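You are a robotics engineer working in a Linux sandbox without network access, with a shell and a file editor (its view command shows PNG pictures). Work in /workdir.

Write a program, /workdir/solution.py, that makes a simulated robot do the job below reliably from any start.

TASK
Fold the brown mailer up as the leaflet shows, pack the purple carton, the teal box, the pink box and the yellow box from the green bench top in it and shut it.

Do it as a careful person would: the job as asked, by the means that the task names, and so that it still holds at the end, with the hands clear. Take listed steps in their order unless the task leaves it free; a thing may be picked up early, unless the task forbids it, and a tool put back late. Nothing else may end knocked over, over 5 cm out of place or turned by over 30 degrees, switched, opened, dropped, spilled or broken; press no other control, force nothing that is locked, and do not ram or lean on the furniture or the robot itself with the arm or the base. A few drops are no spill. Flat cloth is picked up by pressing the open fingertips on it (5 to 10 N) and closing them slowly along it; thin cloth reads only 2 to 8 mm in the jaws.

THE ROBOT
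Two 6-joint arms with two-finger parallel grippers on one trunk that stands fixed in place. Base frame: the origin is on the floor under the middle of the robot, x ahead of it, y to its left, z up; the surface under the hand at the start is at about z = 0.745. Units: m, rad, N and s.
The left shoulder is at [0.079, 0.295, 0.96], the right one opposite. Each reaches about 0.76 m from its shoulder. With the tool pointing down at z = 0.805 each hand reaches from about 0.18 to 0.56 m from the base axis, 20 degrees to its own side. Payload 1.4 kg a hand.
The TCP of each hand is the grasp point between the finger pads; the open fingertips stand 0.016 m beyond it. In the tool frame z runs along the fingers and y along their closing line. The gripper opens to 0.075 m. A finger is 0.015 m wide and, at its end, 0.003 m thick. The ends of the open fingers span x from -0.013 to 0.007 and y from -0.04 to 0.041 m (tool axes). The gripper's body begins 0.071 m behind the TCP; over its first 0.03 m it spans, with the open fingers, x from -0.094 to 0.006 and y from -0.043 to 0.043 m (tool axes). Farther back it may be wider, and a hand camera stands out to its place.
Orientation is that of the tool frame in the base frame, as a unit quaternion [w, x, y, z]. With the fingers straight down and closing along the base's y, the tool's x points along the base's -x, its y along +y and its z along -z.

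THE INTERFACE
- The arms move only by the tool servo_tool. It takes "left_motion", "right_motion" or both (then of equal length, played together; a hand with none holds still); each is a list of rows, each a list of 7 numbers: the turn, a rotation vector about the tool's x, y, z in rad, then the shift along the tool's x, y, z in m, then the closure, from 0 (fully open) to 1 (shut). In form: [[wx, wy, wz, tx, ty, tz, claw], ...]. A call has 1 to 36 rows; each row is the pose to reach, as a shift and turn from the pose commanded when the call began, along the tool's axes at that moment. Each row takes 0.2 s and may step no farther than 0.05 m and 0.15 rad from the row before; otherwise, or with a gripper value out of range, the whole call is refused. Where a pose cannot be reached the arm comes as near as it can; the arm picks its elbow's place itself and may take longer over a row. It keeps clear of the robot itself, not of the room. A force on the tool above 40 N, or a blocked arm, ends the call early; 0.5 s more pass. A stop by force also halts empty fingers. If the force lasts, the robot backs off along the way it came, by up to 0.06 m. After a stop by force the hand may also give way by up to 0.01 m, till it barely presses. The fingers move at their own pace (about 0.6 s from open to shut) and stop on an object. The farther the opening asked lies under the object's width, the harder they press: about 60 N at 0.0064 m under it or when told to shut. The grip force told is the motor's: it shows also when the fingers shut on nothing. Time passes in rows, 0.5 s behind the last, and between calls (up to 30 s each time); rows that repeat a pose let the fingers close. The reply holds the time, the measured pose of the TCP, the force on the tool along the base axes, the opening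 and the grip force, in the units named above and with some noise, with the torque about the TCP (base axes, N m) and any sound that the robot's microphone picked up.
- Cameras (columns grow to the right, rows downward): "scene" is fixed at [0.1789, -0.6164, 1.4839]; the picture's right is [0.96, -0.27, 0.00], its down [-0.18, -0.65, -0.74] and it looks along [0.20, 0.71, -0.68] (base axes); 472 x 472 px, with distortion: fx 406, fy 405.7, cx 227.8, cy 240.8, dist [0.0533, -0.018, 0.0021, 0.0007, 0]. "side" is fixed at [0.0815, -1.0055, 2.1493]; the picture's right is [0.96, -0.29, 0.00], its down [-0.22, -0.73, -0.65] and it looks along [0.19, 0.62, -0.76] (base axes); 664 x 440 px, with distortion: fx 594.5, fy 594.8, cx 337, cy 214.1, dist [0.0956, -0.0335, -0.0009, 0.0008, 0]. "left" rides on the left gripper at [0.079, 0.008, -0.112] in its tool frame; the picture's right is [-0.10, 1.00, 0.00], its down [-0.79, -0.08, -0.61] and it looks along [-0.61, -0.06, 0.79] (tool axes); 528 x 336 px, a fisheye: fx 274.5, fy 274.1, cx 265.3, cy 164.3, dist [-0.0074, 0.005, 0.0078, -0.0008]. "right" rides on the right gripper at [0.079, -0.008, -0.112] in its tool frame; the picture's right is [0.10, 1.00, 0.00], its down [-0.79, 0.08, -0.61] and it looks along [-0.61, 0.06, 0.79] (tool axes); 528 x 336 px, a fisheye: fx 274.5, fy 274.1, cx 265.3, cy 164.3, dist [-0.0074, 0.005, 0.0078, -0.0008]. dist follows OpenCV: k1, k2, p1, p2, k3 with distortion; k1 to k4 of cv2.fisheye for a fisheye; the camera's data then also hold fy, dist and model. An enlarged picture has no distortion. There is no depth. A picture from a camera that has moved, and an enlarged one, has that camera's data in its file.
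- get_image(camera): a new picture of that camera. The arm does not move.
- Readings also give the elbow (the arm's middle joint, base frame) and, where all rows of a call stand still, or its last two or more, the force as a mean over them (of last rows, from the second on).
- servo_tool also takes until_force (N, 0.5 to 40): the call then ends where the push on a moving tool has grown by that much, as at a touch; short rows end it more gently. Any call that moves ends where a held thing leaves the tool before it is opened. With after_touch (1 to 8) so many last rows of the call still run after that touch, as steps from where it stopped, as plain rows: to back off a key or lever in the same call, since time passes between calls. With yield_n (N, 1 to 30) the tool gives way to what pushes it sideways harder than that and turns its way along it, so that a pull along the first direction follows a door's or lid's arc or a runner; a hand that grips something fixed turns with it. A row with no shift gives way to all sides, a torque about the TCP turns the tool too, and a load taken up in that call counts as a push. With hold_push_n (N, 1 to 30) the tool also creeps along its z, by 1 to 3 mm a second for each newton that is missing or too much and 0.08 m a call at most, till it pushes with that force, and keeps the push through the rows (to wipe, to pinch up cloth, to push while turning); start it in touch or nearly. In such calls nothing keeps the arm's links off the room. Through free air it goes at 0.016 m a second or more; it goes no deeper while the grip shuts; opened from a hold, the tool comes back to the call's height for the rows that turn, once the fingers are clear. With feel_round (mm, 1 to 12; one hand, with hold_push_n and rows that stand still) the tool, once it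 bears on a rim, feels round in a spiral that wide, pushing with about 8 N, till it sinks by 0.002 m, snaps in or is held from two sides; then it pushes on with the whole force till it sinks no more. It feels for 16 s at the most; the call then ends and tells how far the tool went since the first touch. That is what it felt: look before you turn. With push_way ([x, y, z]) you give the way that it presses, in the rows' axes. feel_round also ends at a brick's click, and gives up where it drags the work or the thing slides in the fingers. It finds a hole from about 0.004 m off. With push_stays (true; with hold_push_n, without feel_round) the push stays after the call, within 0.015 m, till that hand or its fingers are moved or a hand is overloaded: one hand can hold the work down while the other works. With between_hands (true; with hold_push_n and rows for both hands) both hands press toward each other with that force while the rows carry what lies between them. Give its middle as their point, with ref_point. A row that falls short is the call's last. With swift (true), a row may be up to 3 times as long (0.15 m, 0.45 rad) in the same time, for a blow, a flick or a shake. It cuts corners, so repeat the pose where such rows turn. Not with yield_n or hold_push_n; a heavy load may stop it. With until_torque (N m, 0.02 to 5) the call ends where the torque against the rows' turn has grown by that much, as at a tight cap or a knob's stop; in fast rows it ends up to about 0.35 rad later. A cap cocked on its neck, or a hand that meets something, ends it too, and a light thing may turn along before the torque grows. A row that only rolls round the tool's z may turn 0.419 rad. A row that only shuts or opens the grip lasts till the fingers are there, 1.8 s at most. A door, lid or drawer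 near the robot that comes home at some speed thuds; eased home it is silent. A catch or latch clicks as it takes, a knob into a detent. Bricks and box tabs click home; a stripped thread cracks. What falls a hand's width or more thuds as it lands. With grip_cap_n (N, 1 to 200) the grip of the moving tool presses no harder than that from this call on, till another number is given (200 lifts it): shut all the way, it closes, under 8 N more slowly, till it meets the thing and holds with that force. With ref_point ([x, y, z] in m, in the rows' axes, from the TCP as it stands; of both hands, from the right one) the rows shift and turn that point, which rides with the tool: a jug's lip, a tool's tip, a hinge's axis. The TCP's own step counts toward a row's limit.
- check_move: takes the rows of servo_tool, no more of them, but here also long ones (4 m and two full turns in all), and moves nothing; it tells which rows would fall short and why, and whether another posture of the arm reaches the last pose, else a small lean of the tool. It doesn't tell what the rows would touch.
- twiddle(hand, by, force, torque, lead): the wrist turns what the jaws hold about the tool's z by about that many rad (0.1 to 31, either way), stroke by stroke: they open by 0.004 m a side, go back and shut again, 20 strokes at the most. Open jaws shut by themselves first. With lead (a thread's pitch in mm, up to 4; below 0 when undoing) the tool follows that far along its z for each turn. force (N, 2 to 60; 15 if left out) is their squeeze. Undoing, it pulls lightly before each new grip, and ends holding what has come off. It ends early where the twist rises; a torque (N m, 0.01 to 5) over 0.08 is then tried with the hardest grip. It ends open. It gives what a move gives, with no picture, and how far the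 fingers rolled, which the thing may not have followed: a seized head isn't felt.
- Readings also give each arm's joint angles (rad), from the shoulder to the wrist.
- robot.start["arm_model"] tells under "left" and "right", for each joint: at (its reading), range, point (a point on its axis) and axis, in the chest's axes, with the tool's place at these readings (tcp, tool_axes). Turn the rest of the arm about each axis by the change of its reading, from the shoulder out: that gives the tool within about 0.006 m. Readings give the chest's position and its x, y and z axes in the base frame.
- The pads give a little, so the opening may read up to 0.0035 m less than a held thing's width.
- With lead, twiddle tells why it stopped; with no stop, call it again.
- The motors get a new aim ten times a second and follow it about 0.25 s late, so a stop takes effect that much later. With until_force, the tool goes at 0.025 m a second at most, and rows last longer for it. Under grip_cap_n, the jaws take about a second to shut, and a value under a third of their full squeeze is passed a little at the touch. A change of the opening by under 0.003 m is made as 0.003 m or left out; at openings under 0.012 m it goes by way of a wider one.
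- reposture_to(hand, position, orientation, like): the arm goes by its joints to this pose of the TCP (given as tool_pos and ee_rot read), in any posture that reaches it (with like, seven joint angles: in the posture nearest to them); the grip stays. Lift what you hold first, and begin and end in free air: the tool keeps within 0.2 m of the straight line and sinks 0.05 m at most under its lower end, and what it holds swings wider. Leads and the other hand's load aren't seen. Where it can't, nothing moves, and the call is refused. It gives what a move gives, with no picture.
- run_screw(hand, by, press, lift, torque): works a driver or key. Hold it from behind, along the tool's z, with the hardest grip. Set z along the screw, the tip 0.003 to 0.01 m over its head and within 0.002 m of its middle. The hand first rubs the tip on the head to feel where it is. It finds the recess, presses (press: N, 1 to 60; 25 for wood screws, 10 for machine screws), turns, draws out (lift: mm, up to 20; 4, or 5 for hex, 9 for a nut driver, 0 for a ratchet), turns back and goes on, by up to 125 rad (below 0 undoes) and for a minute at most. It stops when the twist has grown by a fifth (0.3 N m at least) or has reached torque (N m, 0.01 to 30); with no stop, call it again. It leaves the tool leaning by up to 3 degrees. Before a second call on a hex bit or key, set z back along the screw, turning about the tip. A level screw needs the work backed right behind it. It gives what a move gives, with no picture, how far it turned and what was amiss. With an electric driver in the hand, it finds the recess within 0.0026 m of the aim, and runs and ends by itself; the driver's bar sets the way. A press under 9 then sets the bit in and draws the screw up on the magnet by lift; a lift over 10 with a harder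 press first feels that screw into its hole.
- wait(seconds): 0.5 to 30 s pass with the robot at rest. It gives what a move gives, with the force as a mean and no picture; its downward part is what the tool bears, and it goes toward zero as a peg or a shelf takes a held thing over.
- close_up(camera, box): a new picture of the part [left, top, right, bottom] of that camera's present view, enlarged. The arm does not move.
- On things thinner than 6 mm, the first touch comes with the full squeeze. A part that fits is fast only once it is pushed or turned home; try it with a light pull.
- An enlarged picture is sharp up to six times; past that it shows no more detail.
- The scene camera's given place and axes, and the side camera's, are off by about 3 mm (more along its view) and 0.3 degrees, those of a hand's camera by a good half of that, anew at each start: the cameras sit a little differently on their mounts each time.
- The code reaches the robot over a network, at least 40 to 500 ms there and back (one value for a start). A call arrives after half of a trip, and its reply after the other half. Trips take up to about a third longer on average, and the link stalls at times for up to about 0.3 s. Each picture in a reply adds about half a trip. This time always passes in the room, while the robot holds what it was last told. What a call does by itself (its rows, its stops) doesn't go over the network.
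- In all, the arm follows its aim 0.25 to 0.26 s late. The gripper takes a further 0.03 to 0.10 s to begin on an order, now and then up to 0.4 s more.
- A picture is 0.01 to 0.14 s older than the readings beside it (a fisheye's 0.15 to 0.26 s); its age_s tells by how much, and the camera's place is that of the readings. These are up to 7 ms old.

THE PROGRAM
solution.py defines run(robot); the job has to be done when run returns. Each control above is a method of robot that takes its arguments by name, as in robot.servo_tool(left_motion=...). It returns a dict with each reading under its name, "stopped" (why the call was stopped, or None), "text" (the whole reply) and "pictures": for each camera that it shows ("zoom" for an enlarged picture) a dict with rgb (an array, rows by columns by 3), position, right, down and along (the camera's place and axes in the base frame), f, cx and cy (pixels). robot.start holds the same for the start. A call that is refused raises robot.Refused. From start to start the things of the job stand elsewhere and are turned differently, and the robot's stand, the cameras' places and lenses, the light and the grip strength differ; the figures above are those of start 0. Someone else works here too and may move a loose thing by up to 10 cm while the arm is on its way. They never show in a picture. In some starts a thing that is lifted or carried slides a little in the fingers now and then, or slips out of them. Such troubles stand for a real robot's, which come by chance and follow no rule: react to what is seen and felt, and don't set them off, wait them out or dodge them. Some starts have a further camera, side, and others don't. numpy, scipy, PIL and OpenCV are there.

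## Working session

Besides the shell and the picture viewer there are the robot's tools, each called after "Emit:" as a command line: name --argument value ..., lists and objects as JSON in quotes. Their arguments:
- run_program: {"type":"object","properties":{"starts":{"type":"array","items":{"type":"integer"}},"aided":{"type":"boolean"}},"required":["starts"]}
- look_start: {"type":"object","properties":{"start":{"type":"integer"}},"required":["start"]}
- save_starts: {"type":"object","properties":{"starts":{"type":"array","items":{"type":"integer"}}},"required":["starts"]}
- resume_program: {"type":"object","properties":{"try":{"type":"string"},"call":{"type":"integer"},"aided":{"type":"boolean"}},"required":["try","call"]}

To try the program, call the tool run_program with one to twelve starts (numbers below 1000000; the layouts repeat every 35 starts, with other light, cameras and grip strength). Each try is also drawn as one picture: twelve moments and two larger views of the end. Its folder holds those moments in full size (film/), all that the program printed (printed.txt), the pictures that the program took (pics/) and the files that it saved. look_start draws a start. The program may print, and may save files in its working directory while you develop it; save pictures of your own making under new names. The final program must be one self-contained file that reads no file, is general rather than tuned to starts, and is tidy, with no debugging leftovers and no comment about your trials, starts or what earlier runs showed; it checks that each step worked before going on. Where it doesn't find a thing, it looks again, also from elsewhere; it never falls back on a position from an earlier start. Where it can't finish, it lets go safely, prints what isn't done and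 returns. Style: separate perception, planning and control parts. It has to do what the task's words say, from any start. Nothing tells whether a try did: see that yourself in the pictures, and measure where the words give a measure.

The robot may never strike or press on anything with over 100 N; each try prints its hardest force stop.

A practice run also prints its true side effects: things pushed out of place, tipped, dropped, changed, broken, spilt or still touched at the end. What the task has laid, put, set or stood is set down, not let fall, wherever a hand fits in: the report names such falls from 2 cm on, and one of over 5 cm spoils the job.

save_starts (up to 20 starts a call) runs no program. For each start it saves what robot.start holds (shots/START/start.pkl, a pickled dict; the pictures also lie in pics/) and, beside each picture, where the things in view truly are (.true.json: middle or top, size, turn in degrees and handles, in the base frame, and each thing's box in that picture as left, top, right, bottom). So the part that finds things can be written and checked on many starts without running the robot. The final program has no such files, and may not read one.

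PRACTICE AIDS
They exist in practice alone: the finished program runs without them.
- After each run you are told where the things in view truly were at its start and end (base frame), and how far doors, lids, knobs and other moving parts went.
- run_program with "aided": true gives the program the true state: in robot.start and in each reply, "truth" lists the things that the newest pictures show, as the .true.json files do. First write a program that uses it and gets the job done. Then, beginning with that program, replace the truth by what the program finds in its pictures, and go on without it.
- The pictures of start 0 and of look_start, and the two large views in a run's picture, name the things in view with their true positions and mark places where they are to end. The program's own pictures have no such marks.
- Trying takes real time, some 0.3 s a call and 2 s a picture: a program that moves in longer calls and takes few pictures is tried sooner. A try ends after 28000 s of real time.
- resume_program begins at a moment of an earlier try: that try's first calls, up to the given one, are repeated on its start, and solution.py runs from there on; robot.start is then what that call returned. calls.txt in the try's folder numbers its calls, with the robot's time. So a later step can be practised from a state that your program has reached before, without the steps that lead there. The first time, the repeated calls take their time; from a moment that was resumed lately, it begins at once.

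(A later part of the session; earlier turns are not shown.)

```bash
cd /workdir; cat src/5_control.py; sed -n '/^CARD/,/^class Box/p' src/2_models.py
```

```text
# ======================================================================================
# Control
# ======================================================================================

class Slipped(Failed):
    """What a hand carried has left it."""


class Order:
    """What is commanded to one hand in one row, and what that is meant to bring about."""

    def __init__(self, target, tcp, ordered, planned, way):
        self.target, self.tcp, self.ordered, self.planned, self.way = target, tcp, ordered, planned, way


class Hand:
    """One arm's state. Its soft joints are commanded beyond their aim, by friction and load."""

    STIFFNESS = np.array([80e3, 80e3, 80e3, 10e3, 10e3, 10e3])      # N mm / rad
    LAG_RISING = np.array([8, 23, 15, 22, 18, 20]) / 1000           # rad
    LAG_FALLING = np.array([6, 29, 20, 27, 20, 20]) / 1000

    def __init__(self, name, start):
        self.name, self.arm = name, Arm(name, start)
        self.read(start)
        self.sent, self.adrift = self.tcp, True
        self.give_up()

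    def read(self, reply):
        w, *xyz = reply[f"{self.name}_ee_rot"]
        self.tcp = pose(Rotation.from_quat([*xyz, w]).as_matrix(), np.array(reply[f"{self.name}_tool_pos"]) * 1000)
        self.joints = np.array(reply[f"{self.name}_joint angles"])[JOINTS]
        self.width = reply[f"{self.name}_grip_width"] * 1000

    def give_up(self):
        """Takes where the hand is as its aim."""
        target = Target(self.arm.true_tip(self.joints), min(self.width, WIDEST))
        self.order = Order(target, self.sent, self.joints, self.joints, np.zeros(6))

    @property
    def aim(self):
        return self.order.target

    @property
    def lag(self):
        return self.order.ordered - self.joints

    @property
    def links(self):
        return self.joints - self.arm.unread(self.lag)

    @property
    def tip(self):
        return self.arm.true_tip(self.links)

    def softness(self, way):
        """How far the tip gives for each newton along a direction."""
        torques = self.arm.torques(self.order.planned, way, np.zeros(3))
        return (1 + Arm.GIVE) * (torques ** 2 / self.STIFFNESS).sum()

    def orders(self, targets, from_reading):
        way, last, orders = self.order.way.copy(), (self.links if from_reading else self.order.planned).copy(), []
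        for target in targets:
            joints = self.arm.joints_for(target.tip)
            moving = np.abs(joints - last) > .002
            way[moving], last[moving] = np.sign(joints - last)[moving], joints[moving]
            lag = way * np.where(way > 0, self.LAG_RISING, self.LAG_FALLING)
            lag += self.arm.torques(joints, target.force, target.torque) / self.STIFFNESS
            ordered = np.clip(joints + lag + self.arm.unread(lag), self.arm.low + .02, self.arm.high - .02)
            orders.append(Order(target, self.arm.chain(ordered)[0] @ inverse(TIP), ordered, joints, way.copy()))
        return orders

    def row(self, order):
        step = inverse(self.sent) @ order.tcp
        closure = float(np.clip(1 - order.target.opening / WIDEST, 0, 1))
        return [*rotation_vector(step).tolist(), *(step[:3, 3] / 1000).tolist(), closure]


class Rig:
    """Plays paths of targets on the robot."""

    ROW_TIME, MOST_ROWS = 0.2, 36

    def __init__(self, robot):
        self.robot, self.heard, self.still = robot, "", False
        self.hands = {name: Hand(name, robot.start) for name in HANDS}

    def move(self, frame=np.eye(4), speed=150, spin=40, hold=0, grip=None, from_reading=False, carrying=False, **paths):
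        """Takes each named hand through its targets, which are given in a frame."""
        current = {name: self.hands[name].aim for name in paths}
        steps = {name: [] for name in paths}
        last = max(len(path) for path in paths.values()) - 1
        for index in range(last + 1):
            wanted = {name: path[min(index, len(path) - 1)].moved(frame) for name, path in paths.items()}
            count = 1
            for name, target in wanted.items():
                target.opening = current[name].opening if target.opening is None else target.opening
                distance, angle = apart(current[name].tip, target.tip)
                seconds = max(distance / speed, angle / spin, length(target.force - current[name].force) / 30)
                count = max(count, int(np.ceil(seconds / self.ROW_TIME - 1e-6)))
            shares = np.arange(1, count + 1) / count
            if hold and index == last and count > 2 and speed >= 130:       # eased, so that the arm does not swing
                shares = np.insert(shares, -1, 1 - .3 / count)
            for name in paths:
                steps[name] += [current[name].toward(wanted[name], share) for share in shares]
            current = wanted
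        orders = [self.hands[name].orders(steps[name], from_reading) for name in paths]
        rows = [dict(zip(paths, row)) for row in zip(*orders)]
        self.heard, self.still = "", False
        self._play(rows + rows[-1:] * hold, {} if grip is None else {"grip_cap_n": grip}, carrying)

    def settle(self, name):
        """Takes out what friction has left of a hand's error in free air."""
        for _ in range(2):
            if apart(self.hands[name].tip, self.hands[name].aim.tip)[0] > 2:
                self.move(**{name: [self.hands[name].aim]}, from_reading=True, hold=1)

    def wait(self, seconds):
        self._read(self.robot.wait(seconds=seconds))

    def _anchor(self, hand):
        """Rows are steps from the commanded pose, which a stop blurs: commands that pose outright."""
        *xyz, w = Rotation.from_matrix(hand.sent[:3, :3]).as_quat().tolist()
        try:
            reply = self.robot.reposture_to(hand=hand.name, position=(hand.sent[:3, 3] / 1000).tolist(),
                                            orientation=[w, *xyz], like=np.insert(hand.joints, 2, 0).tolist())
        except self.robot.Refused:
            return
        self._read(reply)
        hand.adrift, self.still = bool(reply["stopped"]), False

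    def come_to_rest(self):
        """Waits until the hands have stopped swinging."""
        for hand in self.hands.values():
            if hand.adrift and hand.aim.tip[2, 3] > 900:
                self._anchor(hand)
        for _ in range(0 if self.still else 3):
            before = [hand.tcp for hand in self.hands.values()]
            self.wait(.5)
            if all(apart(tcp, hand.tcp)[0] < 1 for tcp, hand in zip(before, self.hands.values())):
                break
        self.still = True

    def _read(self, reply):
        self.heard += str(reply.get("heard") or "")
        for hand in self.hands.values():
            hand.read(reply)

    def _within_limits(self, rows):
        """Puts rows in between where a step is longer than the robot allows."""
        last, result = {name: hand.sent for name, hand in self.hands.items()}, []
        for row in rows:
            count = int(np.max([np.divide(apart(last[name], row[name].tcp), (49, 8.4)) for name in row])) + 1
            result += [{name: Order(order.target, between(last[name], order.tcp, (k + 1) / count), order.ordered,
                                    order.planned, order.way) for name, order in row.items()} for k in range(count)]
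            last = {name: order.tcp for name, order in row.items()}
        return result

    def _play(self, rows, options, carrying):
        rows, jolts = self._within_limits(rows), 0
        while rows:
            batch, rows = rows[:self.MOST_ROWS], rows[self.MOST_ROWS:]
            before = {name: hand.order for name, hand in self.hands.items()}
            motions = {f"{name}_motion": [self.hands[name].row(row[name]) for row in batch] for name in batch[0]}
            reply = self.robot.servo_tool(**motions, **options)
            self._read(reply)
            for name, order in batch[-1].items():
                self.hands[name].order, self.hands[name].sent = order, order.tcp
            stop = reply["stopped"] or ""
            if not stop and "out of reach" not in reply["text"]:
                continue
            for hand in self.hands.values():
                hand.sent, hand.adrift = hand.tcp, True
                self._anchor(hand)
            # A jolt on a hand that stands still, or card that gives way in its jaws, is no reason to give up.
            found = re.search(r"row (\d+) \((\w+) hand", stop)
            done, name = (int(found[1]), found[2]) if found else (len(batch), HANDS[0])
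            lately = [row.get(name, before[name]).target.tip for row in [before, *batch][:done + 1][-4:]]
            jolts += 1
            jolted = "force" in stop and apart(lately[0], lately[-1])[0] < 6
            if jolts > 3 or not (jolted or "left the tool" in stop and not carrying):
                for hand in self.hands.values():
                    hand.give_up()
                raise Slipped(stop) if "left the tool" in stop else Failed(stop or "an arm fell short")
            idle = {name: order for name, order in before.items() if name not in batch[0]}
            rows = self._within_limits([{**row, **idle} for row in batch[min(done, len(batch)) - 1:] + rows])


class Eyes:
    """Takes pictures, and gives them the true poses of their cameras."""

    def __init__(self, rig):
        self.rig, self.robot, self.hands = rig, rig.robot, rig.hands
        pictures = self.robot.start["pictures"]
        self.lenses = {name: Lens(picture) for name, picture in pictures.items()}
        self.seats = {name: inverse(self._bearer(name)) @ camera_pose(picture) for name, picture in pictures.items()}
        self.fixed = {name: np.eye(4) for name in pictures if name not in HANDS}
        self.tints = {}

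    def _bearer(self, camera):
        return self.hands[camera].tcp @ TIP if camera in HANDS else np.eye(4)

    def _correction(self, camera):
        if camera not in HANDS:
            return self.fixed[camera]
        hand = self.hands[camera]
        return hand.tip @ hand.arm.mount(hand.arm.errors) @ inverse(self._bearer(camera))

    def _view(self, camera, picture):
        return View(picture, self._correction(camera) @ camera_pose(picture), self.tints[camera])

    def whole(self, camera):
        self.rig.come_to_rest()
        picture = self.robot.get_image(camera=camera)["pictures"][camera]
        if camera not in self.tints:
            self.tints[camera] = bench_tint(picture["rgb"])
        return self._view(camera, picture)

    def close(self, camera, points):
        """An enlarged view of some points."""
        self.rig.come_to_rest()
        lens = self.lenses[camera]
        place = self._correction(camera) @ self._bearer(camera) @ self.seats[camera]
        pixels = lens.project(carried(inverse(place), points))
        size = np.array([lens.width, lens.height])
        margin = 30 * lens.focal[0] / length(points.mean(0) - place[:3, 3])
        low = np.clip(pixels.min(0) - margin, 0, size - 60)
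        high = np.clip(pixels.max(0) + margin, low + 60, size)
        box = [int(value) for value in (*low, *high)]
        return self._view(camera, self.robot.close_up(camera=camera, box=box)["pictures"]["zoom"])


CARD = 2.8


def mailer_panels():
    """Each panel's parent, its outline in the flat blank, and a point and the axis of its hinge."""
    ear = [(95, 62.4), (146, 62.4), (150, 66.4), (150, 109.3), (125.3, 123.2), (95, 125.6)]
    panels = {
        "base": (None, [(-98.2, -59), (98.2, -59), (98.2, 59), (-98.2, 59)], None, None),
        "front": ("base", [(-95, -127), (-11, -127), (-9.5, -121.5), (-5.5, -117.5), (0, -116), (5.5, -117.5),
                           (9.5, -121.5), (11, -127), (95, -127), (95, -59), (-95, -59)], -59 * Y, -X),
        "back": ("base", [(-95, 59), (95, 59), (95, 127), (-95, 127)], 59 * Y, X),
        "lid": ("back", [(-87.4, 127), (87.4, 127), (87.4, 242), (-87.4, 242)], 127 * Y, X),
        "tuck": ("lid", [(-82.6, 242), (82.6, 242), (82.6, 283), (81, 291), (76.5, 298), (70, 302.3), (62, 304),
                         (-62, 304), (-70, 302.3), (-76.5, 298), (-81, 291), (-82.6, 283)], 242 * Y, X),
    }
    on_the_right = {
        "front ear": ("front", 95, [(x, -y) for x, y in ear[::-1]]),
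        "back ear": ("back", 95, ear),
        "outer": ("base", 98.2, [(98.2, -59), (104, -60.4), (166.2, -60.4), (166.2, 60.4), (104, 60.4), (98.2, 59)]),
        "top": ("outer", 166.2, [(166.2, -56.3), (173.2, -56.1), (173.2, 56.1), (166.2, 56.3)]),
        "inner": ("top", 173.2, [(173.2, -56.1), (239.5, -53.4), (239.5, -43), (242.4, -41), (242.4, -21.5),
                                 (239.5, -19.5), (239.5, 19.5), (242.4, 21.5), (242.4, 41), (239.5, 43),
                                 (239.5, 53.4), (173.2, 56.1)]),
        "wing": ("lid", 87.4, [(87.4, 130), (96, 131), (107, 135.5), (117, 142.5), (127, 152), (137, 164),
                               (146.2, 178.5), (146.2, 215), (87.4, 235.5)]),
    }
    for (name, (parent, hinge, outline)), (hand, side) in itertools.product(on_the_right.items(), SIDE.items()):
        parent = f"{hand} {parent}" if parent in on_the_right else parent
        panels[f"{hand} {name}"] = (parent, [(side * x, y) for x, y in outline[::side]], side * hinge * X, -side * Y)
    return panels


PANELS = mailer_panels()
WALLS_UP = {"front": 90, "back": 90}


def panel_poses(angles):
    """For each panel the pose that takes its place in the blank to its place after folding."""
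    poses = {"base": shift(z=CARD / 2)}
    for name, (parent, _, point, axis) in PANELS.items():
        if parent:
            angle = angles.get(name, 0)
            poses[name] = poses[parent] @ turn_about(point, axis, angle) if angle else poses[parent]
    return poses


def folded(points, angles):
    """Joins points that are given per panel, in the blank, after folding."""
    poses = panel_poses(angles)
    return np.vstack([carried(poses[name], part) for name, part in points.items()])


def blank_border():
    """Points on the flat blank's border and the outward normals there."""
    points, normals = [], []
    for name, (_, outline, _, _) in PANELS.items():
        corners = along_outline(outline, 6)
        for a, b in zip(corners, np.roll(corners, -1, axis=0)):
            middle, normal = (a + b) / 2, unit([b[1] - a[1], a[0] - b[0]])
            if length(b - a) > 3 and all(depth_in(other[1], middle + 0.7 * normal) < 0 for other in PANELS.values()):
                points.append(middle)
                normals.append(normal)
    return in_space(points), in_space(normals)


def inner_points(spacing, margin):
    """A grid of points on each panel that is wide enough for one."""
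    grid = list(itertools.product(np.arange(-225, 226, spacing), np.arange(-110, 300, spacing)))
    points = {name: [point for point in grid if depth_in(panel[1], point) >= margin] for name, panel in PANELS.items()}
    return {name: in_space(part) for name, part in points.items() if part}


BORDER, BORDER_NORMALS = blank_border()
OUTLINES = {name: in_space(along_outline(panel[1], 60)) for name, panel in PANELS.items()}
SURFACE = inner_points(25, 4)
BLANK_MIDDLE = 55 * Y

# The edges that are cut across the flutes show as dark lines, even in front of other card.
FLUTED_EDGES = {"front": in_space([(x, -127) for x in range(-90, 91, 5) if abs(x) > 12])}
for _hand, (_wall, _way) in itertools.product(HANDS, (("front", -1), ("back", 1))):
    _xs = np.arange(100, 150, 3)
    _ys = np.interp(_xs, (95, 125.3, 150), (125.6, 123.2, 109.3))
    FLUTED_EDGES[f"{_hand} {_wall} ear"] = in_space(np.column_stack([SIDE[_hand] * _xs, _way * _ys]))


class Box:
```

```bash
cd /workdir; for s in 1 3 7 8 20 9 19; do echo "#### $s"; grep -E 'hold_back_ear|get_under|roll_side|lock_side|heard' runs/073_start$s/log.txt | sed -n '1,200p' | awk '/hold_back_ear/{f=1} f' | awk '/LOOK roll_sides/{c++} c<1' | cut -c1-190 | tail -14; done
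```

```text
#### 1
#328 642s LOOK hold_back_ear d(1.2 -0.0 -0.5) b=75/74 mis 0.005 0.1s 
#329 647s get_under l(-93 41 37)e(-0 -2 -2)w2.1 r(275 -22 14)e(1 -1 -1) | 
#330 649s get_under r(215 -22 14)e(-4 -1 -1) | 
#331 651s get_under l(-93 41 37)e(1 -1 -1)F(0 0 -9)w2.1 r(212 -22 31)e(-4 0 1) | 
#332 655s roll_side l(-93 33 31)e(1 -2 -2)F(0 0 -9)w2.1 r(90 -22 87)e(-4 -4 4)F(-1 0 -1) | Router=90 Rtop=35 Rinner=12 Lbe=100 M(380 5 1 -94 0)
#333 658s roll_side r(91 -22 34)e(-7 33 30)r(6 4 -7)F(2 0 -1)w27.6 | Rfe=88 Router=84 Rtop=26 Rinner=99 Lbe=94 Rwing=45 M(394 7 1 -85 0)
#334 659s lock_side l(-93 33 31)e(-9 -3 -2)r(0 0 3)F(0 0 -9)w2.1 r(95 -22 35)e(-10 35 30)r(7 3 -5)w19.9 | Router=86 Rtop=22 Rinner=112 Rwing=52
#335 661s lock_side r(95 -22 35)e(-10 34 29)r(7 3 -1)w9.1 | Router=90 Rtop=32 Rinner=131 Rwing=64
#336 663s lock_side r(95 -22 35)e(-7 32 23)r(7 3 -1)F(0 0 -24)w9.8R(1 2 25) | Rtop=53 Rinner=122
#337 664s !! heard: click, click stopped in row 6 (right hand): the force on the tool passed its limit at 40 N (the readings are from after the stop); the commanded pose is now the measured 
#340 668s lock_side r(95 -22 27)e(-9 31 16)r(7 2 0)F(0 0 -24)w11.2R(-3 -1 32) | Rtop=81 Rinner=99 b=89
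#341 669s lock_side r(86 9 43)e(3 4 4)w11.2 | 
#342 671s lock_side r(86 9 43)e(7 5 5)r(1 -2 2)w10.9 | Lbe=88 M(403 3 2 -79 0)
#345 683s roll_sides l(-204 -70 230)e(-0 1 3) r(166 -73 230)e(-1 1 -5) | 
#### 3
#312 605s hold_back_ear l(-326 -86 185)e(1 -0 -3) | f=84
#320 614s LOOK hold_back_ear d(1.0 0.1 0.1) b=74/74 mis 0.003 0.2s 
#321 618s get_under l(-93 41 37)e(-1 -1 0)w2.2 r(275 -22 14)e(3 1 1) | Lbe=95
#322 620s get_under r(215 -22 14)e(-2 -2 -2) | 
#323 622s get_under l(-93 41 37)e(-0 -1 1)F(0 0 -9)w2.2 r(212 -22 31)e(-2 -1 1) | 
#324 626s roll_side l(-93 33 31)e(-0 -2 0)F(0 0 -9)w2.2 r(90 -22 87)e(-6 -2 3)F(-1 -0 -1) | Router=90 Rtop=37 Rinner=12 Lbe=99 M(382 3 1 -93 0)
#328 632s roll_side r(91 -22 34)e(-2 37 28)r(7 3 -8)F(2 -0 -1) | Router=85 Rtop=52 Rinner=82 Rwing=41 Lbe=91 M(399 3 1 -82 0)
#332 637s lock_side l(-93 33 31)e(-9 -3 1)r(1 -0 3)F(0 0 -9)w2.2 r(95 -22 35)e(-2 33 24)r(7 2 -4) | Router=88 Rtop=55 Rinner=102 Rbe=89 Lbe=89 M(404 1 1 -79 0)
#333 638s lock_side r(95 -22 35)e(-2 32 24)r(7 1 0)w10.7 | Router=90 Rtop=59 Rinner=120
#334 641s lock_side r(95 -22 35)e(0 30 20)r(7 1 0)F(0 0 -24)w11.5R(-1 -2 23) | Rtop=73 Rinner=107
#335 642s !! heard: click, click stopped in row 5 (right hand): the arm was blocked; the commanded pose is now the measured one
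#337 644s !! failed lock_side stopped in row 5 (right hand): the arm was blocked; the commanded pose is now the measured one
#343 657s roll_sides l(-211 -64 230)e(1 2 3) r(158 -84 230)e(-2 1 -3) | 
#### 7
#354 734s LOOK hold_back_ear d(1.3 0.8 -0.1) b=74/74 mis 0.004 0.2s 
#355 740s get_under l(-93 41 37)e(-1 -0 -1)w2.0 r(275 -22 14)e(3 2 2) | Lbe=95
#356 742s get_under r(215 -22 14)e(-1 -2 -1) | 
#357 743s get_under l(-93 41 37)e(0 0 1)F(0 0 -9)w2.0 r(212 -22 31)e(-2 -0 2) | 
#358 748s roll_side l(-93 33 31)e(-5 0 0)F(0 0 -9)w2.0 r(90 -22 87)e(2 -1 3)F(-1 0 -1) | Router=90 Lbe=102 b=88 Rinner=13 Rtop=24 M(380 7 1 -96 0)
#362 754s roll_side r(91 -22 34)e(0 36 20)r(7 2 -9)F(2 0 -1) | Lbe=91 Rinner=79 Rtop=82 Rwing=35 M(401 -1 1 -84 0)
#366 759s lock_side l(-93 33 31)e(-9 -1 -0)r(1 -0 4)F(0 0 -9)w2.0 r(95 -22 35)e(-3 36 20)r(7 2 -5) | Lbe=89 Rinner=87 M(404 -3 1 -82 0)
#367 761s lock_side r(95 -22 35)e(-3 33 21)r(7 2 0)w11.2 | Rinner=111 Rtop=68
#368 763s lock_side r(95 -22 35)e(-4 30 19)r(7 2 1)F(0 0 -24)w11.6R(2 -0 24) | Rinner=108 Rtop=71
#369 765s .. heard: click, click
#369 765s lock_side r(95 -22 27)e(-3 29 12)r(6 1 -1)F(0 0 -24)w13.7R(-7 -3 30) | Rinner=99 Rtop=81
#370 767s lock_side r(91 7 39)e(3 3 3)w13.4 | 
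#371 768s lock_side r(91 7 39)e(3 4 4) | 
#374 780s roll_sides l(-206 -67 230)e(0 2 4) r(164 -73 230)e(0 0 -1) | 
#### 8
#329 656s hold_back_ear l(-323 -92 185)e(1 -1 -3) | f=82
#339 667s LOOK hold_back_ear d(0.7 -0.6 0.1) b=74/74 mis 0.003 0.2s 
#340 672s get_under l(-93 41 37)e(-1 -2 -2)w2.1 r(275 -22 14)e(1 -0 0) | Lbe=95
#341 674s get_under r(215 -22 14)e(-2 -3 -3) | 
#342 676s get_under l(-93 41 37)e(1 -2 -2)F(0 0 -9)w2.1 r(212 -22 31)e(-3 -1 2) | 
#343 681s roll_side l(-93 33 31)e(-5 -1 -2)F(0 0 -9)w2.1 r(90 -22 87)e(2 -3 4)F(-1 -0 -1) | Rtop=23 Rinner=13 Router=90 Lbe=103 M(380 13 1 -95 0)
#344 684s roll_side r(91 -22 34)e(-18 45 39)r(9 4 -4)F(2 0 -1) | Rfe=105 Rtop=79 Rinner=22 Router=87 Lbe=99 Rwing=5 M(390 15 1 -88 0)
#345 685s lock_side l(-93 33 31)e(-14 -3 -3)r(0 1 4)F(0 0 -9)w2.4 r(95 -22 35)e(-22 43 36)r(10 5 -2)w20.1 | Rfe=110 Rtop=74 Rinner=29 Router=90
#346 686s lock_side r(95 -22 35)e(-18 41 41)r(10 4 -1) | Rfe=92 Rinner=13
#352 700s roll_sides l(-204 -71 230)e(0 1 2) r(166 -78 230)e(-1 2 -2) | Router=48
#### 20
#325 682s get_under l(-93 41 37)e(-0 -0 1)w2.0 r(275 -22 14)e(1 -1 -1) | 
#326 684s get_under r(215 -22 14)e(-1 -1 -1) | 
#327 686s get_under l(-93 41 37)e(2 -0 1)F(0 0 -9)w2.0 r(212 -22 31)e(-2 1 1) | 
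#328 691s roll_side l(-93 33 31)e(-4 1 2)F(0 0 -9)w2.0 r(90 -22 87)e(2 -0 3)F(-1 0 -1) | Rtop=24 Rinner=13 Router=90 Lbe=101 M(379 3 1 -95 0)
#329 694s roll_side r(91 -22 34)e(-5 30 26)r(6 3 -7)F(2 0 -1) | Rtop=47 Rinner=86 Router=86 Lbe=94 Rwing=40 M(393 2 1 -86 0)
#330 695s lock_side l(-93 33 31)e(-11 -1 1)r(1 -0 4)F(0 0 -9)w2.1 r(95 -22 35)e(-9 34 25)r(7 3 -6) | Rtop=53 Rinner=92 Rwing=48
#331 697s lock_side r(95 -22 35)e(-10 33 25)r(7 2 0)w9.3 | Rtop=56 Rinner=121 Router=90 Rwing=64 M(396 0 1 -84 0)
#332 699s lock_side r(95 -22 35)e(-9 32 22)r(7 2 0)F(0 0 -24)w10.1R(4 1 26) | Rtop=68 Rinner=112
#333 701s lock_side r(95 -22 27)e(-9 30 16)r(7 2 0)F(0 0 -24)w11.5R(-4 -2 32) | Rtop=76 Rinner=103 b=89 Lbe=92
#334 703s .. heard: click, click
#334 703s lock_side r(95 -22 18)e(-7 33 24)r(7 2 -0)F(0 0 -21)w11.4R(-6 -3 33) | Rtop=80 Rinner=100
#335 705s lock_side r(88 11 42)e(0 1 3)w11.4 | 
#336 707s lock_side r(88 11 42)e(5 4 4) | Lbe=88 M(402 -4 2 -80 0)
#339 719s roll_sides l(-202 -70 230)e(0 1 3) r(168 -68 230)e(-1 0 -4) | 
#### 9
#320 691s LOOK hold_back_ear d(0.4 -0.0 -0.3) b=74/74 mis 0.004 0.2s 
#321 697s get_under l(-93 41 37)e(0 2 1)w2.2 r(275 -22 14)e(-0 1 1) | 
#322 699s get_under r(215 -22 14)e(-1 -2 -1) | 
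#323 701s get_under l(-93 41 37)e(-0 1 1)F(0 0 -9)w2.2 r(212 -22 31)e(-1 1 2) | 
#324 706s roll_side l(-93 33 31)e(-0 1 2)F(0 0 -9)w2.2 r(90 -22 87)e(-4 -4 2)F(-1 0 -1) | Lbe=99 Rinner=12 Rtop=39 Router=90 M(384 4 1 -91 0)
#325 708s roll_side r(91 -22 34)e(13 17 7)r(3 -1 -5)F(2 0 -1) | Lbe=88 Rinner=101 Rfe=89 Rtop=73 M(404 -2 1 -79 0)
#329 713s lock_side l(-93 33 31)e(-4 0 2)F(0 0 -9)w2.2 r(95 -22 35)e(4 9 7) | 
#330 715s lock_side r(95 -22 35)e(4 0 6)r(0 -1 3)w8.8 | Lbe=91 Rinner=107 M(398 -1 2 -83 0)
#331 717s lock_side r(95 -22 35)e(3 -2 3)r(0 -1 3)F(0 0 -24)w9.2 | 
#332 719s .. heard: click, click
#332 719s lock_side r(95 -22 27)e(3 -4 -2)r(-1 -1 4)F(0 0 -24)w9.9R(1 3 28) | Rinner=100 Rtop=80
#333 720s lock_side r(98 -26 25)e(1 4 4)w9.2 | 
#334 722s lock_side r(98 -26 25)e(0 3 4) | 
#337 734s roll_sides l(-207 -69 230)e(0 2 3) r(163 -80 230)e(0 2 -3) | 
#### 19
#334 659s get_under l(-93 41 37)e(0 -0 -2)w1.9 r(275 -22 14)e(0 -0 -0) | Lbe=95
#335 661s get_under r(215 -22 14)e(-1 -2 -2) | 
#336 662s get_under l(-93 41 37)e(-0 -1 -1)F(0 0 -9)w1.9 r(212 -22 31)e(-3 0 2) | 
#337 667s roll_side l(-93 33 31)e(-1 -1 -2)F(0 0 -9)w2.2 r(90 -22 87)e(-7 -3 3)F(-1 0 -1) | Lbe=100 Router=90 Rtop=36 Rinner=12 M(391 3 1 -96 0)
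#338 670s roll_side r(91 -22 34)e(-4 37 28)r(7 3 -7)F(2 0 -1) | Lbe=93 Rfe=88 Router=85 Rtop=42 Rinner=88 Rwing=46 M(406 3 1 -86 0)
#342 674s lock_side l(-93 33 31)e(-8 -2 -2)r(0 0 3)F(0 0 -9)w2.2 r(95 -22 35)e(-6 38 26)r(8 3 -5) | Router=88 Rtop=48 Rinner=99 Rwing=53
#343 676s lock_side r(95 -22 35)e(-6 36 25)r(8 2 -1)w9.2 | Router=90 Rtop=52 Rinner=123 Rwing=65
#344 678s lock_side r(95 -22 35)e(-5 34 21)r(7 2 -1)F(0 0 -24)w9.6R(0 -1 24) | Rtop=55 Rinner=121
#345 680s lock_side r(95 -22 27)e(-6 35 20)r(8 1 -0)F(0 0 -24)w11.5R(-4 -3 32) | b=88 Rtop=76 Rinner=104
#346 682s .. heard: click, click
#346 682s lock_side r(95 -22 18)e(-5 36 26)r(8 1 -0)F(0 0 -21)w11.5R(-4 -3 34) | Rtop=80 Rinner=100
#347 684s lock_side r(89 14 44)e(1 1 2)w11.1 | 
#348 685s lock_side r(89 14 44)e(4 4 3) | Lbe=88 M(413 -1 2 -82 0)
#351 697s roll_sides l(-204 -71 230)e(0 3 2) r(166 -74 230)e(-1 1 -4) | 
```

```bash
cd /workdir; for s in 24 0 25 21 14; do echo "#### $s"; grep -E 'hold_back_ear|get_under|roll_side|lock_side|heard' runs/073_start$s/log.txt | awk '/hold_back_ear/{f=1} f' | awk '/LOOK roll_sides/{c++} c<1' | grep -E 'roll_side |lock_side' | cut -c1-180 | head -6; done; for s in 9 19 1 3 20; do echo "#### L $s"; awk '/hold_right_wall/{f=1} f' runs/073_start$s/log.txt | awk '/LOOK roll_sides/{c++} c<1' | grep -E 'roll_side |lock_side|LOOK|get_under' | cut -c1-180 | head -9; done
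```

```text
#### 24
#363 834s roll_side l(-93 33 31)e(-2 1 2)F(0 0 -9)w2.0 r(90 -22 87)e(4 2 3)F(-1 -0 -1) | Router=90 Rtop=21 Rinner=12 Lbe=101 M(384 2 1 -92 0)
#364 837s roll_side r(91 -22 34)e(-1 33 22)r(6 3 -7)F(2 0 -1) | Rtop=61 Rinner=100 Lbe=94 Rwing=36 M(398 -1 1 -83 0)
#365 838s lock_side l(-93 33 31)e(-7 -1 1)r(1 -0 3)F(0 0 -9)w2.2 r(95 -22 35)e(-7 38 24)r(8 3 -6) | Rinner=94 Lbe=91 Rwing=48 M(401 -4 1 -81 0)
#366 840s lock_side r(95 -22 35)e(-8 37 24)r(8 2 1)w9.5 | Rinner=120 Rwing=65
#367 842s lock_side r(95 -22 35)e(-15 33 21)r(8 4 1)F(0 0 -24)w9.9R(6 4 24) | 
#368 845s lock_side r(95 -22 27)e(-14 31 19)r(7 3 1)F(0 0 -24)w10.3R(-3 -2 33) | Rinner=118
#### 0
#379 690s roll_side l(-93 33 31)e(1 -2 -1)F(0 0 -9)w1.9 r(90 -22 87)e(-5 -5 3)F(-1 -0 -1) | Router=90 Rtop=34 Rinner=12 Lbe=102 M(382 12 1 -95 0)
#380 692s roll_side r(91 -22 34)e(-5 27 31)r(5 4 -6)F(2 0 -1) | Rwing=44 Router=82 Rtop=40 Rfe=88 Rinner=82 Lbe=96 M(395 14 1 -87 0)
#381 693s lock_side l(-93 33 31)e(-9 -3 -2)r(0 0 3)F(0 0 -9)w2.2 r(95 -22 35)e(-8 29 30)r(6 3 -5)w20.5 | Rwing=50 Router=84 Rtop=22 Rinner=105
#382 694s lock_side r(95 -22 35)e(-8 31 30)r(6 3 -2)w8.4 | Rwing=63 Router=90 Rfe=90 Rinner=134
#383 696s lock_side r(95 -22 35)e(-7 28 26)r(6 3 -2)F(0 0 -24)w9.3R(1 1 26) | Rtop=38 Rinner=127
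#386 699s !! failed lock_side stopped in row 4 (right hand): the arm was blocked; the commanded pose is now the measured one
#### 25
#348 720s roll_side l(-93 33 31)e(-4 -3 -4)F(0 0 -9)w2.1 r(90 -22 87)e(-3 -5 1)F(-1 0 -1) | Router=90 Rtop=25 Rinner=13 Lbe=102 M(369 23 1 -98 0)
#349 723s roll_side r(91 -22 34)e(-4 33 23)r(6 3 -7)F(2 0 -1)w27.9 | Rwing=35 Router=88 Rtop=57 Rinner=94 Lbe=94 M(384 19 1 -87 0)
#350 724s lock_side l(-93 33 31)e(-10 -6 -4)r(-1 -0 4)F(0 0 -9)w2.1 r(95 -22 35)e(-9 37 24)r(8 3 -6) | Rwing=47 Rtop=59 Rinner=91 Lbe=92 M(388 17 1 -85 0)
#351 726s lock_side r(95 -22 35)e(-10 35 24)r(8 2 0)w9.9 | Rwing=63 Router=90 Rtop=62 Rinner=118
#352 728s lock_side r(95 -22 35)e(-10 34 22)r(8 2 0)F(0 0 -24)w10.2R(2 1 24) | 
#353 730s lock_side r(95 -22 27)e(-10 33 21)r(7 2 -0)F(0 0 -24)w11.7R(-5 -3 34) | Rtop=69 Rinner=109
#### 21
#332 618s roll_side l(-93 33 31)e(-7 -3 -3)F(0 0 -9)w2.1 r(90 -22 87)e(2 1 3)F(-1 0 -1) | Rtop=18 Router=90 Rinner=12 Lbe=104 b=88 M(367 19 2 -97 0)
#333 620s roll_side r(91 -22 34)e(-16 44 34)r(9 4 -2)F(2 -0 -1) | Rtop=86 Rinner=32 Rfe=94 Lbe=102 M(373 21 1 -93 0)
#334 621s lock_side l(-93 33 31)e(-12 -4 -4)r(0 1 3)F(0 0 -9)w2.1 r(95 -22 35)e(-20 43 32)r(10 4 -2) | Rtop=90 Router=88 Rfe=89 Rwing=-2
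#335 623s lock_side r(95 -22 35)e(-19 42 33)r(10 4 -1)w8.4 | Rtop=99 Rinner=62
#336 625s lock_side r(95 -22 35)e(-19 40 28)r(10 4 -1)F(0 0 -24)w10.5R(1 3 24) | 
#339 628s !! failed lock_side stopped in row 6 (right hand): the arm was blocked; the commanded pose is now the measured one
#### 14
#346 728s roll_side l(-93 33 31)e(-1 -2 0)F(0 0 -9)w2.0 r(90 -22 87)e(-4 -4 2)F(-1 -0 -1) | Rinner=12 Rtop=37 Router=90 Lbe=99 M(385 0 1 -93 0)
#347 730s roll_side r(91 -22 34)e(6 34 25)r(7 1 -6)F(2 0 -1) | Rinner=78 Rtop=71 Router=88 Lbe=90 Rwing=43 M(405 -3 1 -82 0)
#351 735s lock_side l(-93 33 31)e(-7 -2 -1)F(0 0 -9)w2.0 r(95 -22 35)e(3 31 22)r(7 1 -4) | Rinner=100 Rtop=59 Lbe=87 M(411 -6 1 -79 0)
#352 737s lock_side r(95 -22 35)e(4 32 22)r(7 0 -2)w12.0 | Rinner=120 Router=90
#353 739s lock_side r(95 -22 35)e(6 29 18)r(7 -0 -2)F(0 0 -24)w12.4R(-2 -3 25) | 
#356 742s !! failed lock_side stopped in row 5 (right hand): the arm was blocked; the commanded pose is now the measured one
#### L 9
#353 754s LOOK hold_right_wall d(1.3 1.0 -0.1)  mis 0.036 0.1s 
#354 760s get_under l(-275 -22 14)e(1 1 -0) r(102 -23 45)e(3 -0 -2)w8.8 | M(394 -81 15 -89 8)
#355 762s get_under l(-215 -22 14)e(2 0 -0) | Rtop=78
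#356 763s get_under l(-212 -22 31)e(-0 1 -2) r(95 -23 45)e(-3 -0 -2)F(0 0 -9)w8.8 | Ltop=7 Louter=13 Linner=6 M(393 -73 3 -88 1)
#357 768s roll_side l(-90 -22 87)e(2 -0 4)F(1 -0 -1) r(95 -23 45)e(-2 1 -2)F(0 0 -9)w8.8 | Ltop=41 Louter=90 Linner=14
#358 771s roll_side l(-91 -22 34)e(1 1 8)F(-2 -0 -1) | Ltop=98 Linner=53
#362 776s lock_side l(-95 -22 35)e(2 3 7)w15.6 r(95 -23 45)e(0 1 -4)F(0 0 -9)w8.8 | Ltop=84 Linner=82
#363 778s lock_side l(-95 -22 35)e(3 3 7)w15.6 | 
#### L 19
#366 714s LOOK hold_right_wall d(2.6 -0.3 0.4)  mis 0.034 0.1s 
#367 718s get_under l(-275 -22 14)e(-1 -1 0) r(100 -20 47)e(5 -1 -1)w8.9 | M(403 -81 15 -93 8)
#368 720s get_under l(-215 -22 14)e(3 -2 -2) | M(404 -78 16 -93 9)
#369 722s get_under l(-212 -22 31)e(-0 2 -2) r(93 -20 46)e(-4 0 -0)F(0 0 -9)w8.9 | Ltop=7 Linner=7 Louter=14 M(403 -69 4 -93 1)
#370 727s roll_side l(-90 -22 87)e(4 -0 3)F(1 -0 -1) r(93 -20 46)e(-5 1 0)F(0 0 -9)w8.9 | Ltop=45 Linner=14 Louter=90 Lbe=90
#371 729s roll_side l(-91 -22 34)e(-2 -1 8)F(-2 0 -1) | Ltop=98 Linner=52 M(405 -71 1 -94 0)
#372 730s lock_side l(-95 -22 35)e(-2 -0 7) r(93 -20 46)e(-4 -0 -0)F(0 0 -9)w8.9 | Linner=62
#373 732s lock_side l(-95 -22 35)e(-0 1 8)w15.2 | Ltop=82 Linner=84
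#### L 1
#359 698s LOOK hold_right_wall d(-0.3 -0.4 -1.0)  mis 0.045 0.1s 
#360 703s get_under l(-275 -22 14)e(-3 3 1)w11.9 r(101 -22 45)e(1 -0 0)w8.8 | M(394 1 18 -88 9)
#361 705s get_under l(-215 -22 14)e(2 -2 -2) | 
#362 707s get_under l(-212 -22 31)e(-1 -0 -2) r(94 -22 45)e(-6 -0 -0)F(0 0 -9)w8.8 | Louter=14 Ltop=8 Linner=7 M(393 10 3 -88 1)
#363 712s roll_side l(-90 -22 87)e(6 1 3)F(1 -0 -1) r(94 -22 45)e(-6 -1 -0)F(0 0 -9)w8.8 | Louter=90 Ltop=46 Linner=13 Lbe=90
#364 714s roll_side l(-91 -22 34)e(3 -1 2)F(-2 0 -1)w40.9 | Louter=88 Ltop=90 Linner=51
#365 716s lock_side l(-95 -22 35)e(2 0 2)w26.2 r(94 -22 45)e(-6 0 0)F(0 0 -9)w8.8 | Ltop=98 Linner=56
#366 717s lock_side l(-95 -22 35)e(-4 0 5)w8.4 | Ltop=70 Linner=110
#367 719s lock_side l(-95 -22 35)e(-5 -1 4)F(0 0 -24)w9.1 | Ltop=77 Linner=103
#### L 3
#359 674s LOOK hold_right_wall d(1.0 0.4 0.0)  mis 0.023 0.1s 
#360 679s get_under l(-275 -22 14)e(-1 -1 -0) r(102 -22 45)e(4 -2 -1)w8.9 | M(394 2 16 -89 8)
#361 681s get_under l(-215 -22 14)e(2 -4 -1) | 
#362 682s get_under l(-212 -22 31)e(-0 1 -1) r(94 -22 45)e(-6 1 1)F(0 0 -9)w8.9 | Louter=13 Ltop=8 Linner=7 M(397 13 4 -90 1)
#363 687s roll_side l(-90 -22 87)e(4 0 2)F(1 0 -1) r(94 -22 45)e(-6 1 0)F(0 0 -9)w8.9 | Rinner=102 Louter=90 Ltop=46 Linner=12
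#364 690s roll_side l(-91 -22 34)e(-1 -0 3)F(-2 -0 -1) | Ltop=98 Linner=55 M(399 11 1 -91 0)
#368 695s lock_side l(-95 -22 35)e(-2 1 6) r(94 -22 45)e(-5 1 1)F(0 0 -9)w8.9 | Ltop=78 Linner=87
#369 696s lock_side l(-95 -22 35)e(-4 1 6)w8.5 | Ltop=71 Linner=109
#370 699s lock_side l(-95 -22 35)e(-6 1 3)F(0 0 -24)w9.2 | Ltop=81 Linner=100
#### L 20
#355 737s LOOK hold_right_wall d(0.8 1.5 -0.1)  mis 0.018 0.1s 
#356 743s get_under l(-275 -22 14)e(-3 -0 1) r(102 -24 44)e(4 -0 -1)w8.7 | Rtop=78 M(394 -10 15 -89 8)
#357 745s get_under l(-215 -22 14)e(2 -3 -2) | Rinner=102 M(393 -7 17 -89 9)
#358 747s get_under l(-212 -22 31)e(-0 -1 -1) r(95 -24 44)e(-4 0 0)F(0 0 -9)w8.7 | Linner=7 Ltop=8 Louter=13 M(393 0 3 -88 1)
#359 752s roll_side l(-90 -22 87)e(4 -4 2)F(1 -0 -1) r(95 -24 44)e(-4 1 0)F(0 0 -9)w8.7 | Linner=12 Ltop=45 Louter=90
#360 754s roll_side l(-91 -22 34)e(0 -1 5)F(-2 -0 -1) | Linner=54 Ltop=98
#361 755s lock_side l(-95 -22 35)e(1 -1 4) r(95 -24 44)e(-4 1 -0)F(0 0 -9)w8.7 | Linner=69 Ltop=94
#362 757s lock_side l(-95 -22 35)e(-2 -1 6)w8.5 | Linner=107 Ltop=73
#363 760s lock_side l(-95 -22 35)e(-4 -2 3)F(0 0 -24)w9.1 | Linner=100 Ltop=80
```

```bash
cd /workdir; cat tools/q.py; sed -n '/^class Arm/,/^CARD/p' src/2_models.py | head -120; sed -n '/^class Bench/,$p' src/2_models.py
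```

```text
import sys,pickle; sys.path.insert(0,'/workdir/dev')
from prog import *
import prog
np.set_printoptions(precision=2,suppress=True,linewidth=200)
S=pickle.load(open('/workdir/shots/0/start.pkl','rb'));A={h:Arm(h,S) for h in HANDS}
def show(h,W,ts):
    q,m=A[h].rough_joints(np.array([W@t.tip for t in ts])),A[h].margins([W@t.tip for t in ts])
    for t,a,b in zip(ts,q,m): print((W@t.tip)[:3,3].round(),a,round(b,2))
import rig as OLD
from arm import Kin
KIN={h:Kin(S['arm_model'][h]) for h in HANDS}
def stats(h,ts,W=np.eye(4)):
    q,m=A[h].rough_joints(np.array([W@t.tip for t in ts])),A[h].margins([W@t.tip for t in ts])
    body=min(OLD.body_gap(KIN[h],a,(t.opening or 0)/1000) for a,t in zip(q,ts))
    low=min(((lambda p,r:((p[:,2]-r)*1000-745)[np.r_[0:18,23:len(p)]].min())(*OLD.hull(KIN[h],a,0))) for a in q)
    return f'm {m.min():.2f}@{m.argmin()} body {body:.0f} low {low:.0f}'
def arms(L,R,W=np.eye(4)):
    q={h:A[h].rough_joints(np.array([W@t.tip for t in ts])) for h,ts in (('left',L),('right',R))}
    n=max(len(L),len(R))
    return round(min(OLD.clearance(KIN,{h:q[h][min(i,len(q[h])-1)] for h in HANDS},{'left':(L[min(i,len(L)-1)].opening or 0)/1000,'right':(R[min(i,len(R)-1)].opening or 0)/1000}) for i in range(n)))
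class Arm:
    """The kinematics of one arm, with the errors of its readings."""

    # Joint offsets, sag of three joints, shift and turn of the foot and of the camera's mount, and play.
    ERROR_SIZES = np.array([.02, .03, .03, .08, .03, .04, .05, .08, .1,
                            15, 15, 6, .005, .005, .04, 2, 2, 3, .003, .003, .003, .004, .002, .006])
    GIVE = 0.078                                                    # unread bending, as a share of the lag
    PLAY_LAG = np.array([4, 12, 10, 12, 12, 12]) / 1000             # the lag that takes up the play
    CENTRE = np.array([350.0, 0, 780])

    def __init__(self, hand, start):
        model, chest = start["arm_model"][hand], np.array(start["chest position"])
        self.side = SIDE[hand]
        self.points = (np.array(model["point"])[JOINTS] + chest) * 1000
        self.axes = unit(np.array(model["axis"])[JOINTS])
        self.home = np.array(model["at"])[JOINTS]
        self.low, self.high = np.array(model["range"])[JOINTS].T
        self.low[2] = max(self.low[2], .4)      # the elbow is never stretched out straight
        tool_axes = Rotation.from_matrix(np.array(model["tool_axes"]).T).as_matrix()
        self.home_tip = pose(tool_axes, (model["tcp"] + chest) * 1000) @ TIP
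        self.shoulder = np.append(self.points[0, :2], self.points[1, 2])
        self.errors = np.zeros(len(self.ERROR_SIZES))

    def chain(self, joints):
        """The tip's pose as it is read, and a point on each joint's axis and that axis."""
        moved, points, axes = np.eye(4), [], []
        for point, axis, angle in zip(self.points, self.axes, joints - self.home):
            points.append(carried(moved, point))
            axes.append(moved[:3, :3] @ axis)
            turn = rotation(axis * angle)
            moved = moved @ pose(turn, point - turn @ point)
        return moved @ self.home_tip, np.array(points), np.array(axes)

    def torques(self, joints, force, torque):
        """The joint torques (N mm) that exert a force and a torque at the tip."""
        tip, points, axes = self.chain(joints)
        return np.cross(axes, tip[:3, 3] - points) @ force + axes @ torque

    def sag_load(self, joints):
        """The weight's torque (N m) on the three joints that sag, less its usual value."""
        tip, points, axes = self.chain(joints)
        centres = [points[1:3].mean(0), points[2:4].mean(0), points[4], carried(tip, (-43, 0, -116))]
        torque = np.zeros(6)
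        for centre, mass, bearers in zip(centres, (1.4, 1.0, 0.7, 0.9), (2, 3, 4, 6)):
            lever = (centre - points[:bearers]) / 1000
            torque[:bearers] -= 9.81 * mass * (axes[:bearers, 0] * lever[:, 1] - axes[:bearers, 1] * lever[:, 0])
        return torque[1:4] - (8, 5, 0.8)

    def foot(self, errors):
        axes = rotation(errors[12:15])
        return pose(axes, errors[9:12] + self.CENTRE - axes @ self.CENTRE)

    @staticmethod
    def mount(errors):
        return pose(rotation(errors[18:21]), errors[15:18])

    def unread(self, lag, errors=None):
        """How far the links trail their readings, when these trail their orders by a lag."""
        errors = self.errors if errors is None else errors
        return self.GIVE * lag + errors[[21, 22, 22, 23, 23, 23]] * np.clip(lag / self.PLAY_LAG, -1, 1)

    def true_tip(self, joints, errors=None, load=None):
        errors = self.errors if errors is None else errors
        load = self.sag_load(joints) if load is None else load
        bent = joints + errors[:6] + np.r_[0, errors[6:9] * load / 100, 0, 0]
        return self.foot(errors) @ self.chain(bent)[0]

    def calibrate(self, sightings):
        """Fits the errors to sightings: joint readings, their lag, and the tip's pose as its camera saw it."""
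        loads = [self.sag_load(joints) for joints, _, _ in sightings]

        def misses(errors):
            rows = []
            for (joints, lag, seen), load in zip(sightings, loads):
                miss = inverse(seen) @ self.true_tip(joints - self.unread(lag, errors), errors, load) @ self.mount(errors)
                rows.append(np.r_[miss[:3, 3], 200 * cv2.Rodrigues(miss[:3, :3])[0].ravel()])
            return np.array(rows)

        self.errors = least_squares(lambda errors: np.r_[misses(errors).ravel() * 2, errors / self.ERROR_SIZES],
                                    self.errors, x_scale=self.ERROR_SIZES, method="lm", xtol=1e-3).x
        return length(misses(self.errors))

    def rough_joints(self, tips):
        """Joint angles for many tip poses, in closed form."""
        axes, along = tips[:, :3, :3], tips[:, :3, 2]
        wrist = tips[:, :3, 3] + axes @ (-43, 0, -182.3) - self.shoulder
        swing = np.arctan2(wrist[:, 1], wrist[:, 0])
        outward = np.column_stack([np.cos(swing), np.sin(swing), 0 * swing])
        sideways = np.arcsin(np.clip((along * np.cross(Z, outward)).sum(1), -1, 1))
        pitch = np.arctan2(-along[:, 2], (along * outward).sum(1))
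        pitch = np.where(pitch < -1.6, pitch + 2 * np.pi, pitch)
        out, up = length(wrist[:, :2]) - 20 - 74 * np.cos(pitch), wrist[:, 2] + 74 * np.sin(pitch)
        upper, lower, crank = 264.0, np.hypot(245, 60), np.arctan2(60, 245)
        bend = np.arccos(np.clip((out ** 2 + up ** 2 - upper ** 2 - lower ** 2) / (2 * upper * lower), -1, 1))
        lift = np.arctan2(out, up) - np.arctan2(lower * np.sin(bend), upper + lower * np.cos(bend))
        unrolled = -np.sin(pitch)[:, None] * outward - np.cos(pitch)[:, None] * Z
        roll = np.arctan2((axes[:, :, 0] * np.cross(along, unrolled)).sum(1), (axes[:, :, 0] * unrolled).sum(1))
        return np.column_stack([self.side * swing, lift, bend + crank, pitch - lift - bend - crank + np.pi / 2,
                                np.pi / 2 - self.side * sideways, self.side * roll])

    def margins(self, tips):
        """For many tip poses, how far the joints keep from their limits."""
        joints = self.rough_joints(inverse(self.foot(self.errors)) @ np.array(tips)) - self.errors[:6]
        return np.minimum(joints - self.low, self.high - joints).min(1)

    def halfway(self, first, second):
        """A pose between two others, with the wrist turned the way that its joints allow."""
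        joints = self.rough_joints(np.array([first, second])).mean(0)
        return pose(self.chain(joints)[0][:3, :3], between(first, second, .5)[:3, 3])

    def joints_for(self, tip):
        """The joint readings at which the fingertips truly are at a pose."""
        asked = tip
        for _ in range(3):
            joints = self.rough_joints(asked[None])[0]
            reached = self.true_tip(joints)
            asked = tip @ inverse(reached) @ asked
        joints = np.clip(self.rough_joints(asked[None])[0], self.low, self.high)
        if length((self.true_tip(joints) - tip)[:3, 3]) > 30:
            raise Failed("a pose is out of reach")
class Bench:
    """The room on the bench. A window sill stands out over its left end."""

    SILL_DEPTH, SILL_UNDERSIDE = 62, 855

    def __init__(self, front, back, left):
        self.front, self.back, self.left = front, back, left
        aside = float(np.clip(left - 570, -100, 0))
        self.parking_row = 440 + aside
        # Where the mailer lies for each job. At first it is turned, so that its lid keeps clear of the leaflet.
        self.for_front = on_bench(np.clip(back - 265, 372, 385), 40 + aside / 3, -42)
        self.for_back = on_bench(np.clip(back - 265, 372, 385), 40 + aside, -42)
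        self.for_folding = on_bench(387, 0, -90)
        self.for_left_side = on_bench(387, aside, -90)


BOX_SIZES = {"purple carton": (82, 28, 28), "teal box": (56, 40, 16), "pink box": (62, 42, 17),
             "yellow box": (52, 38, 16)}
```

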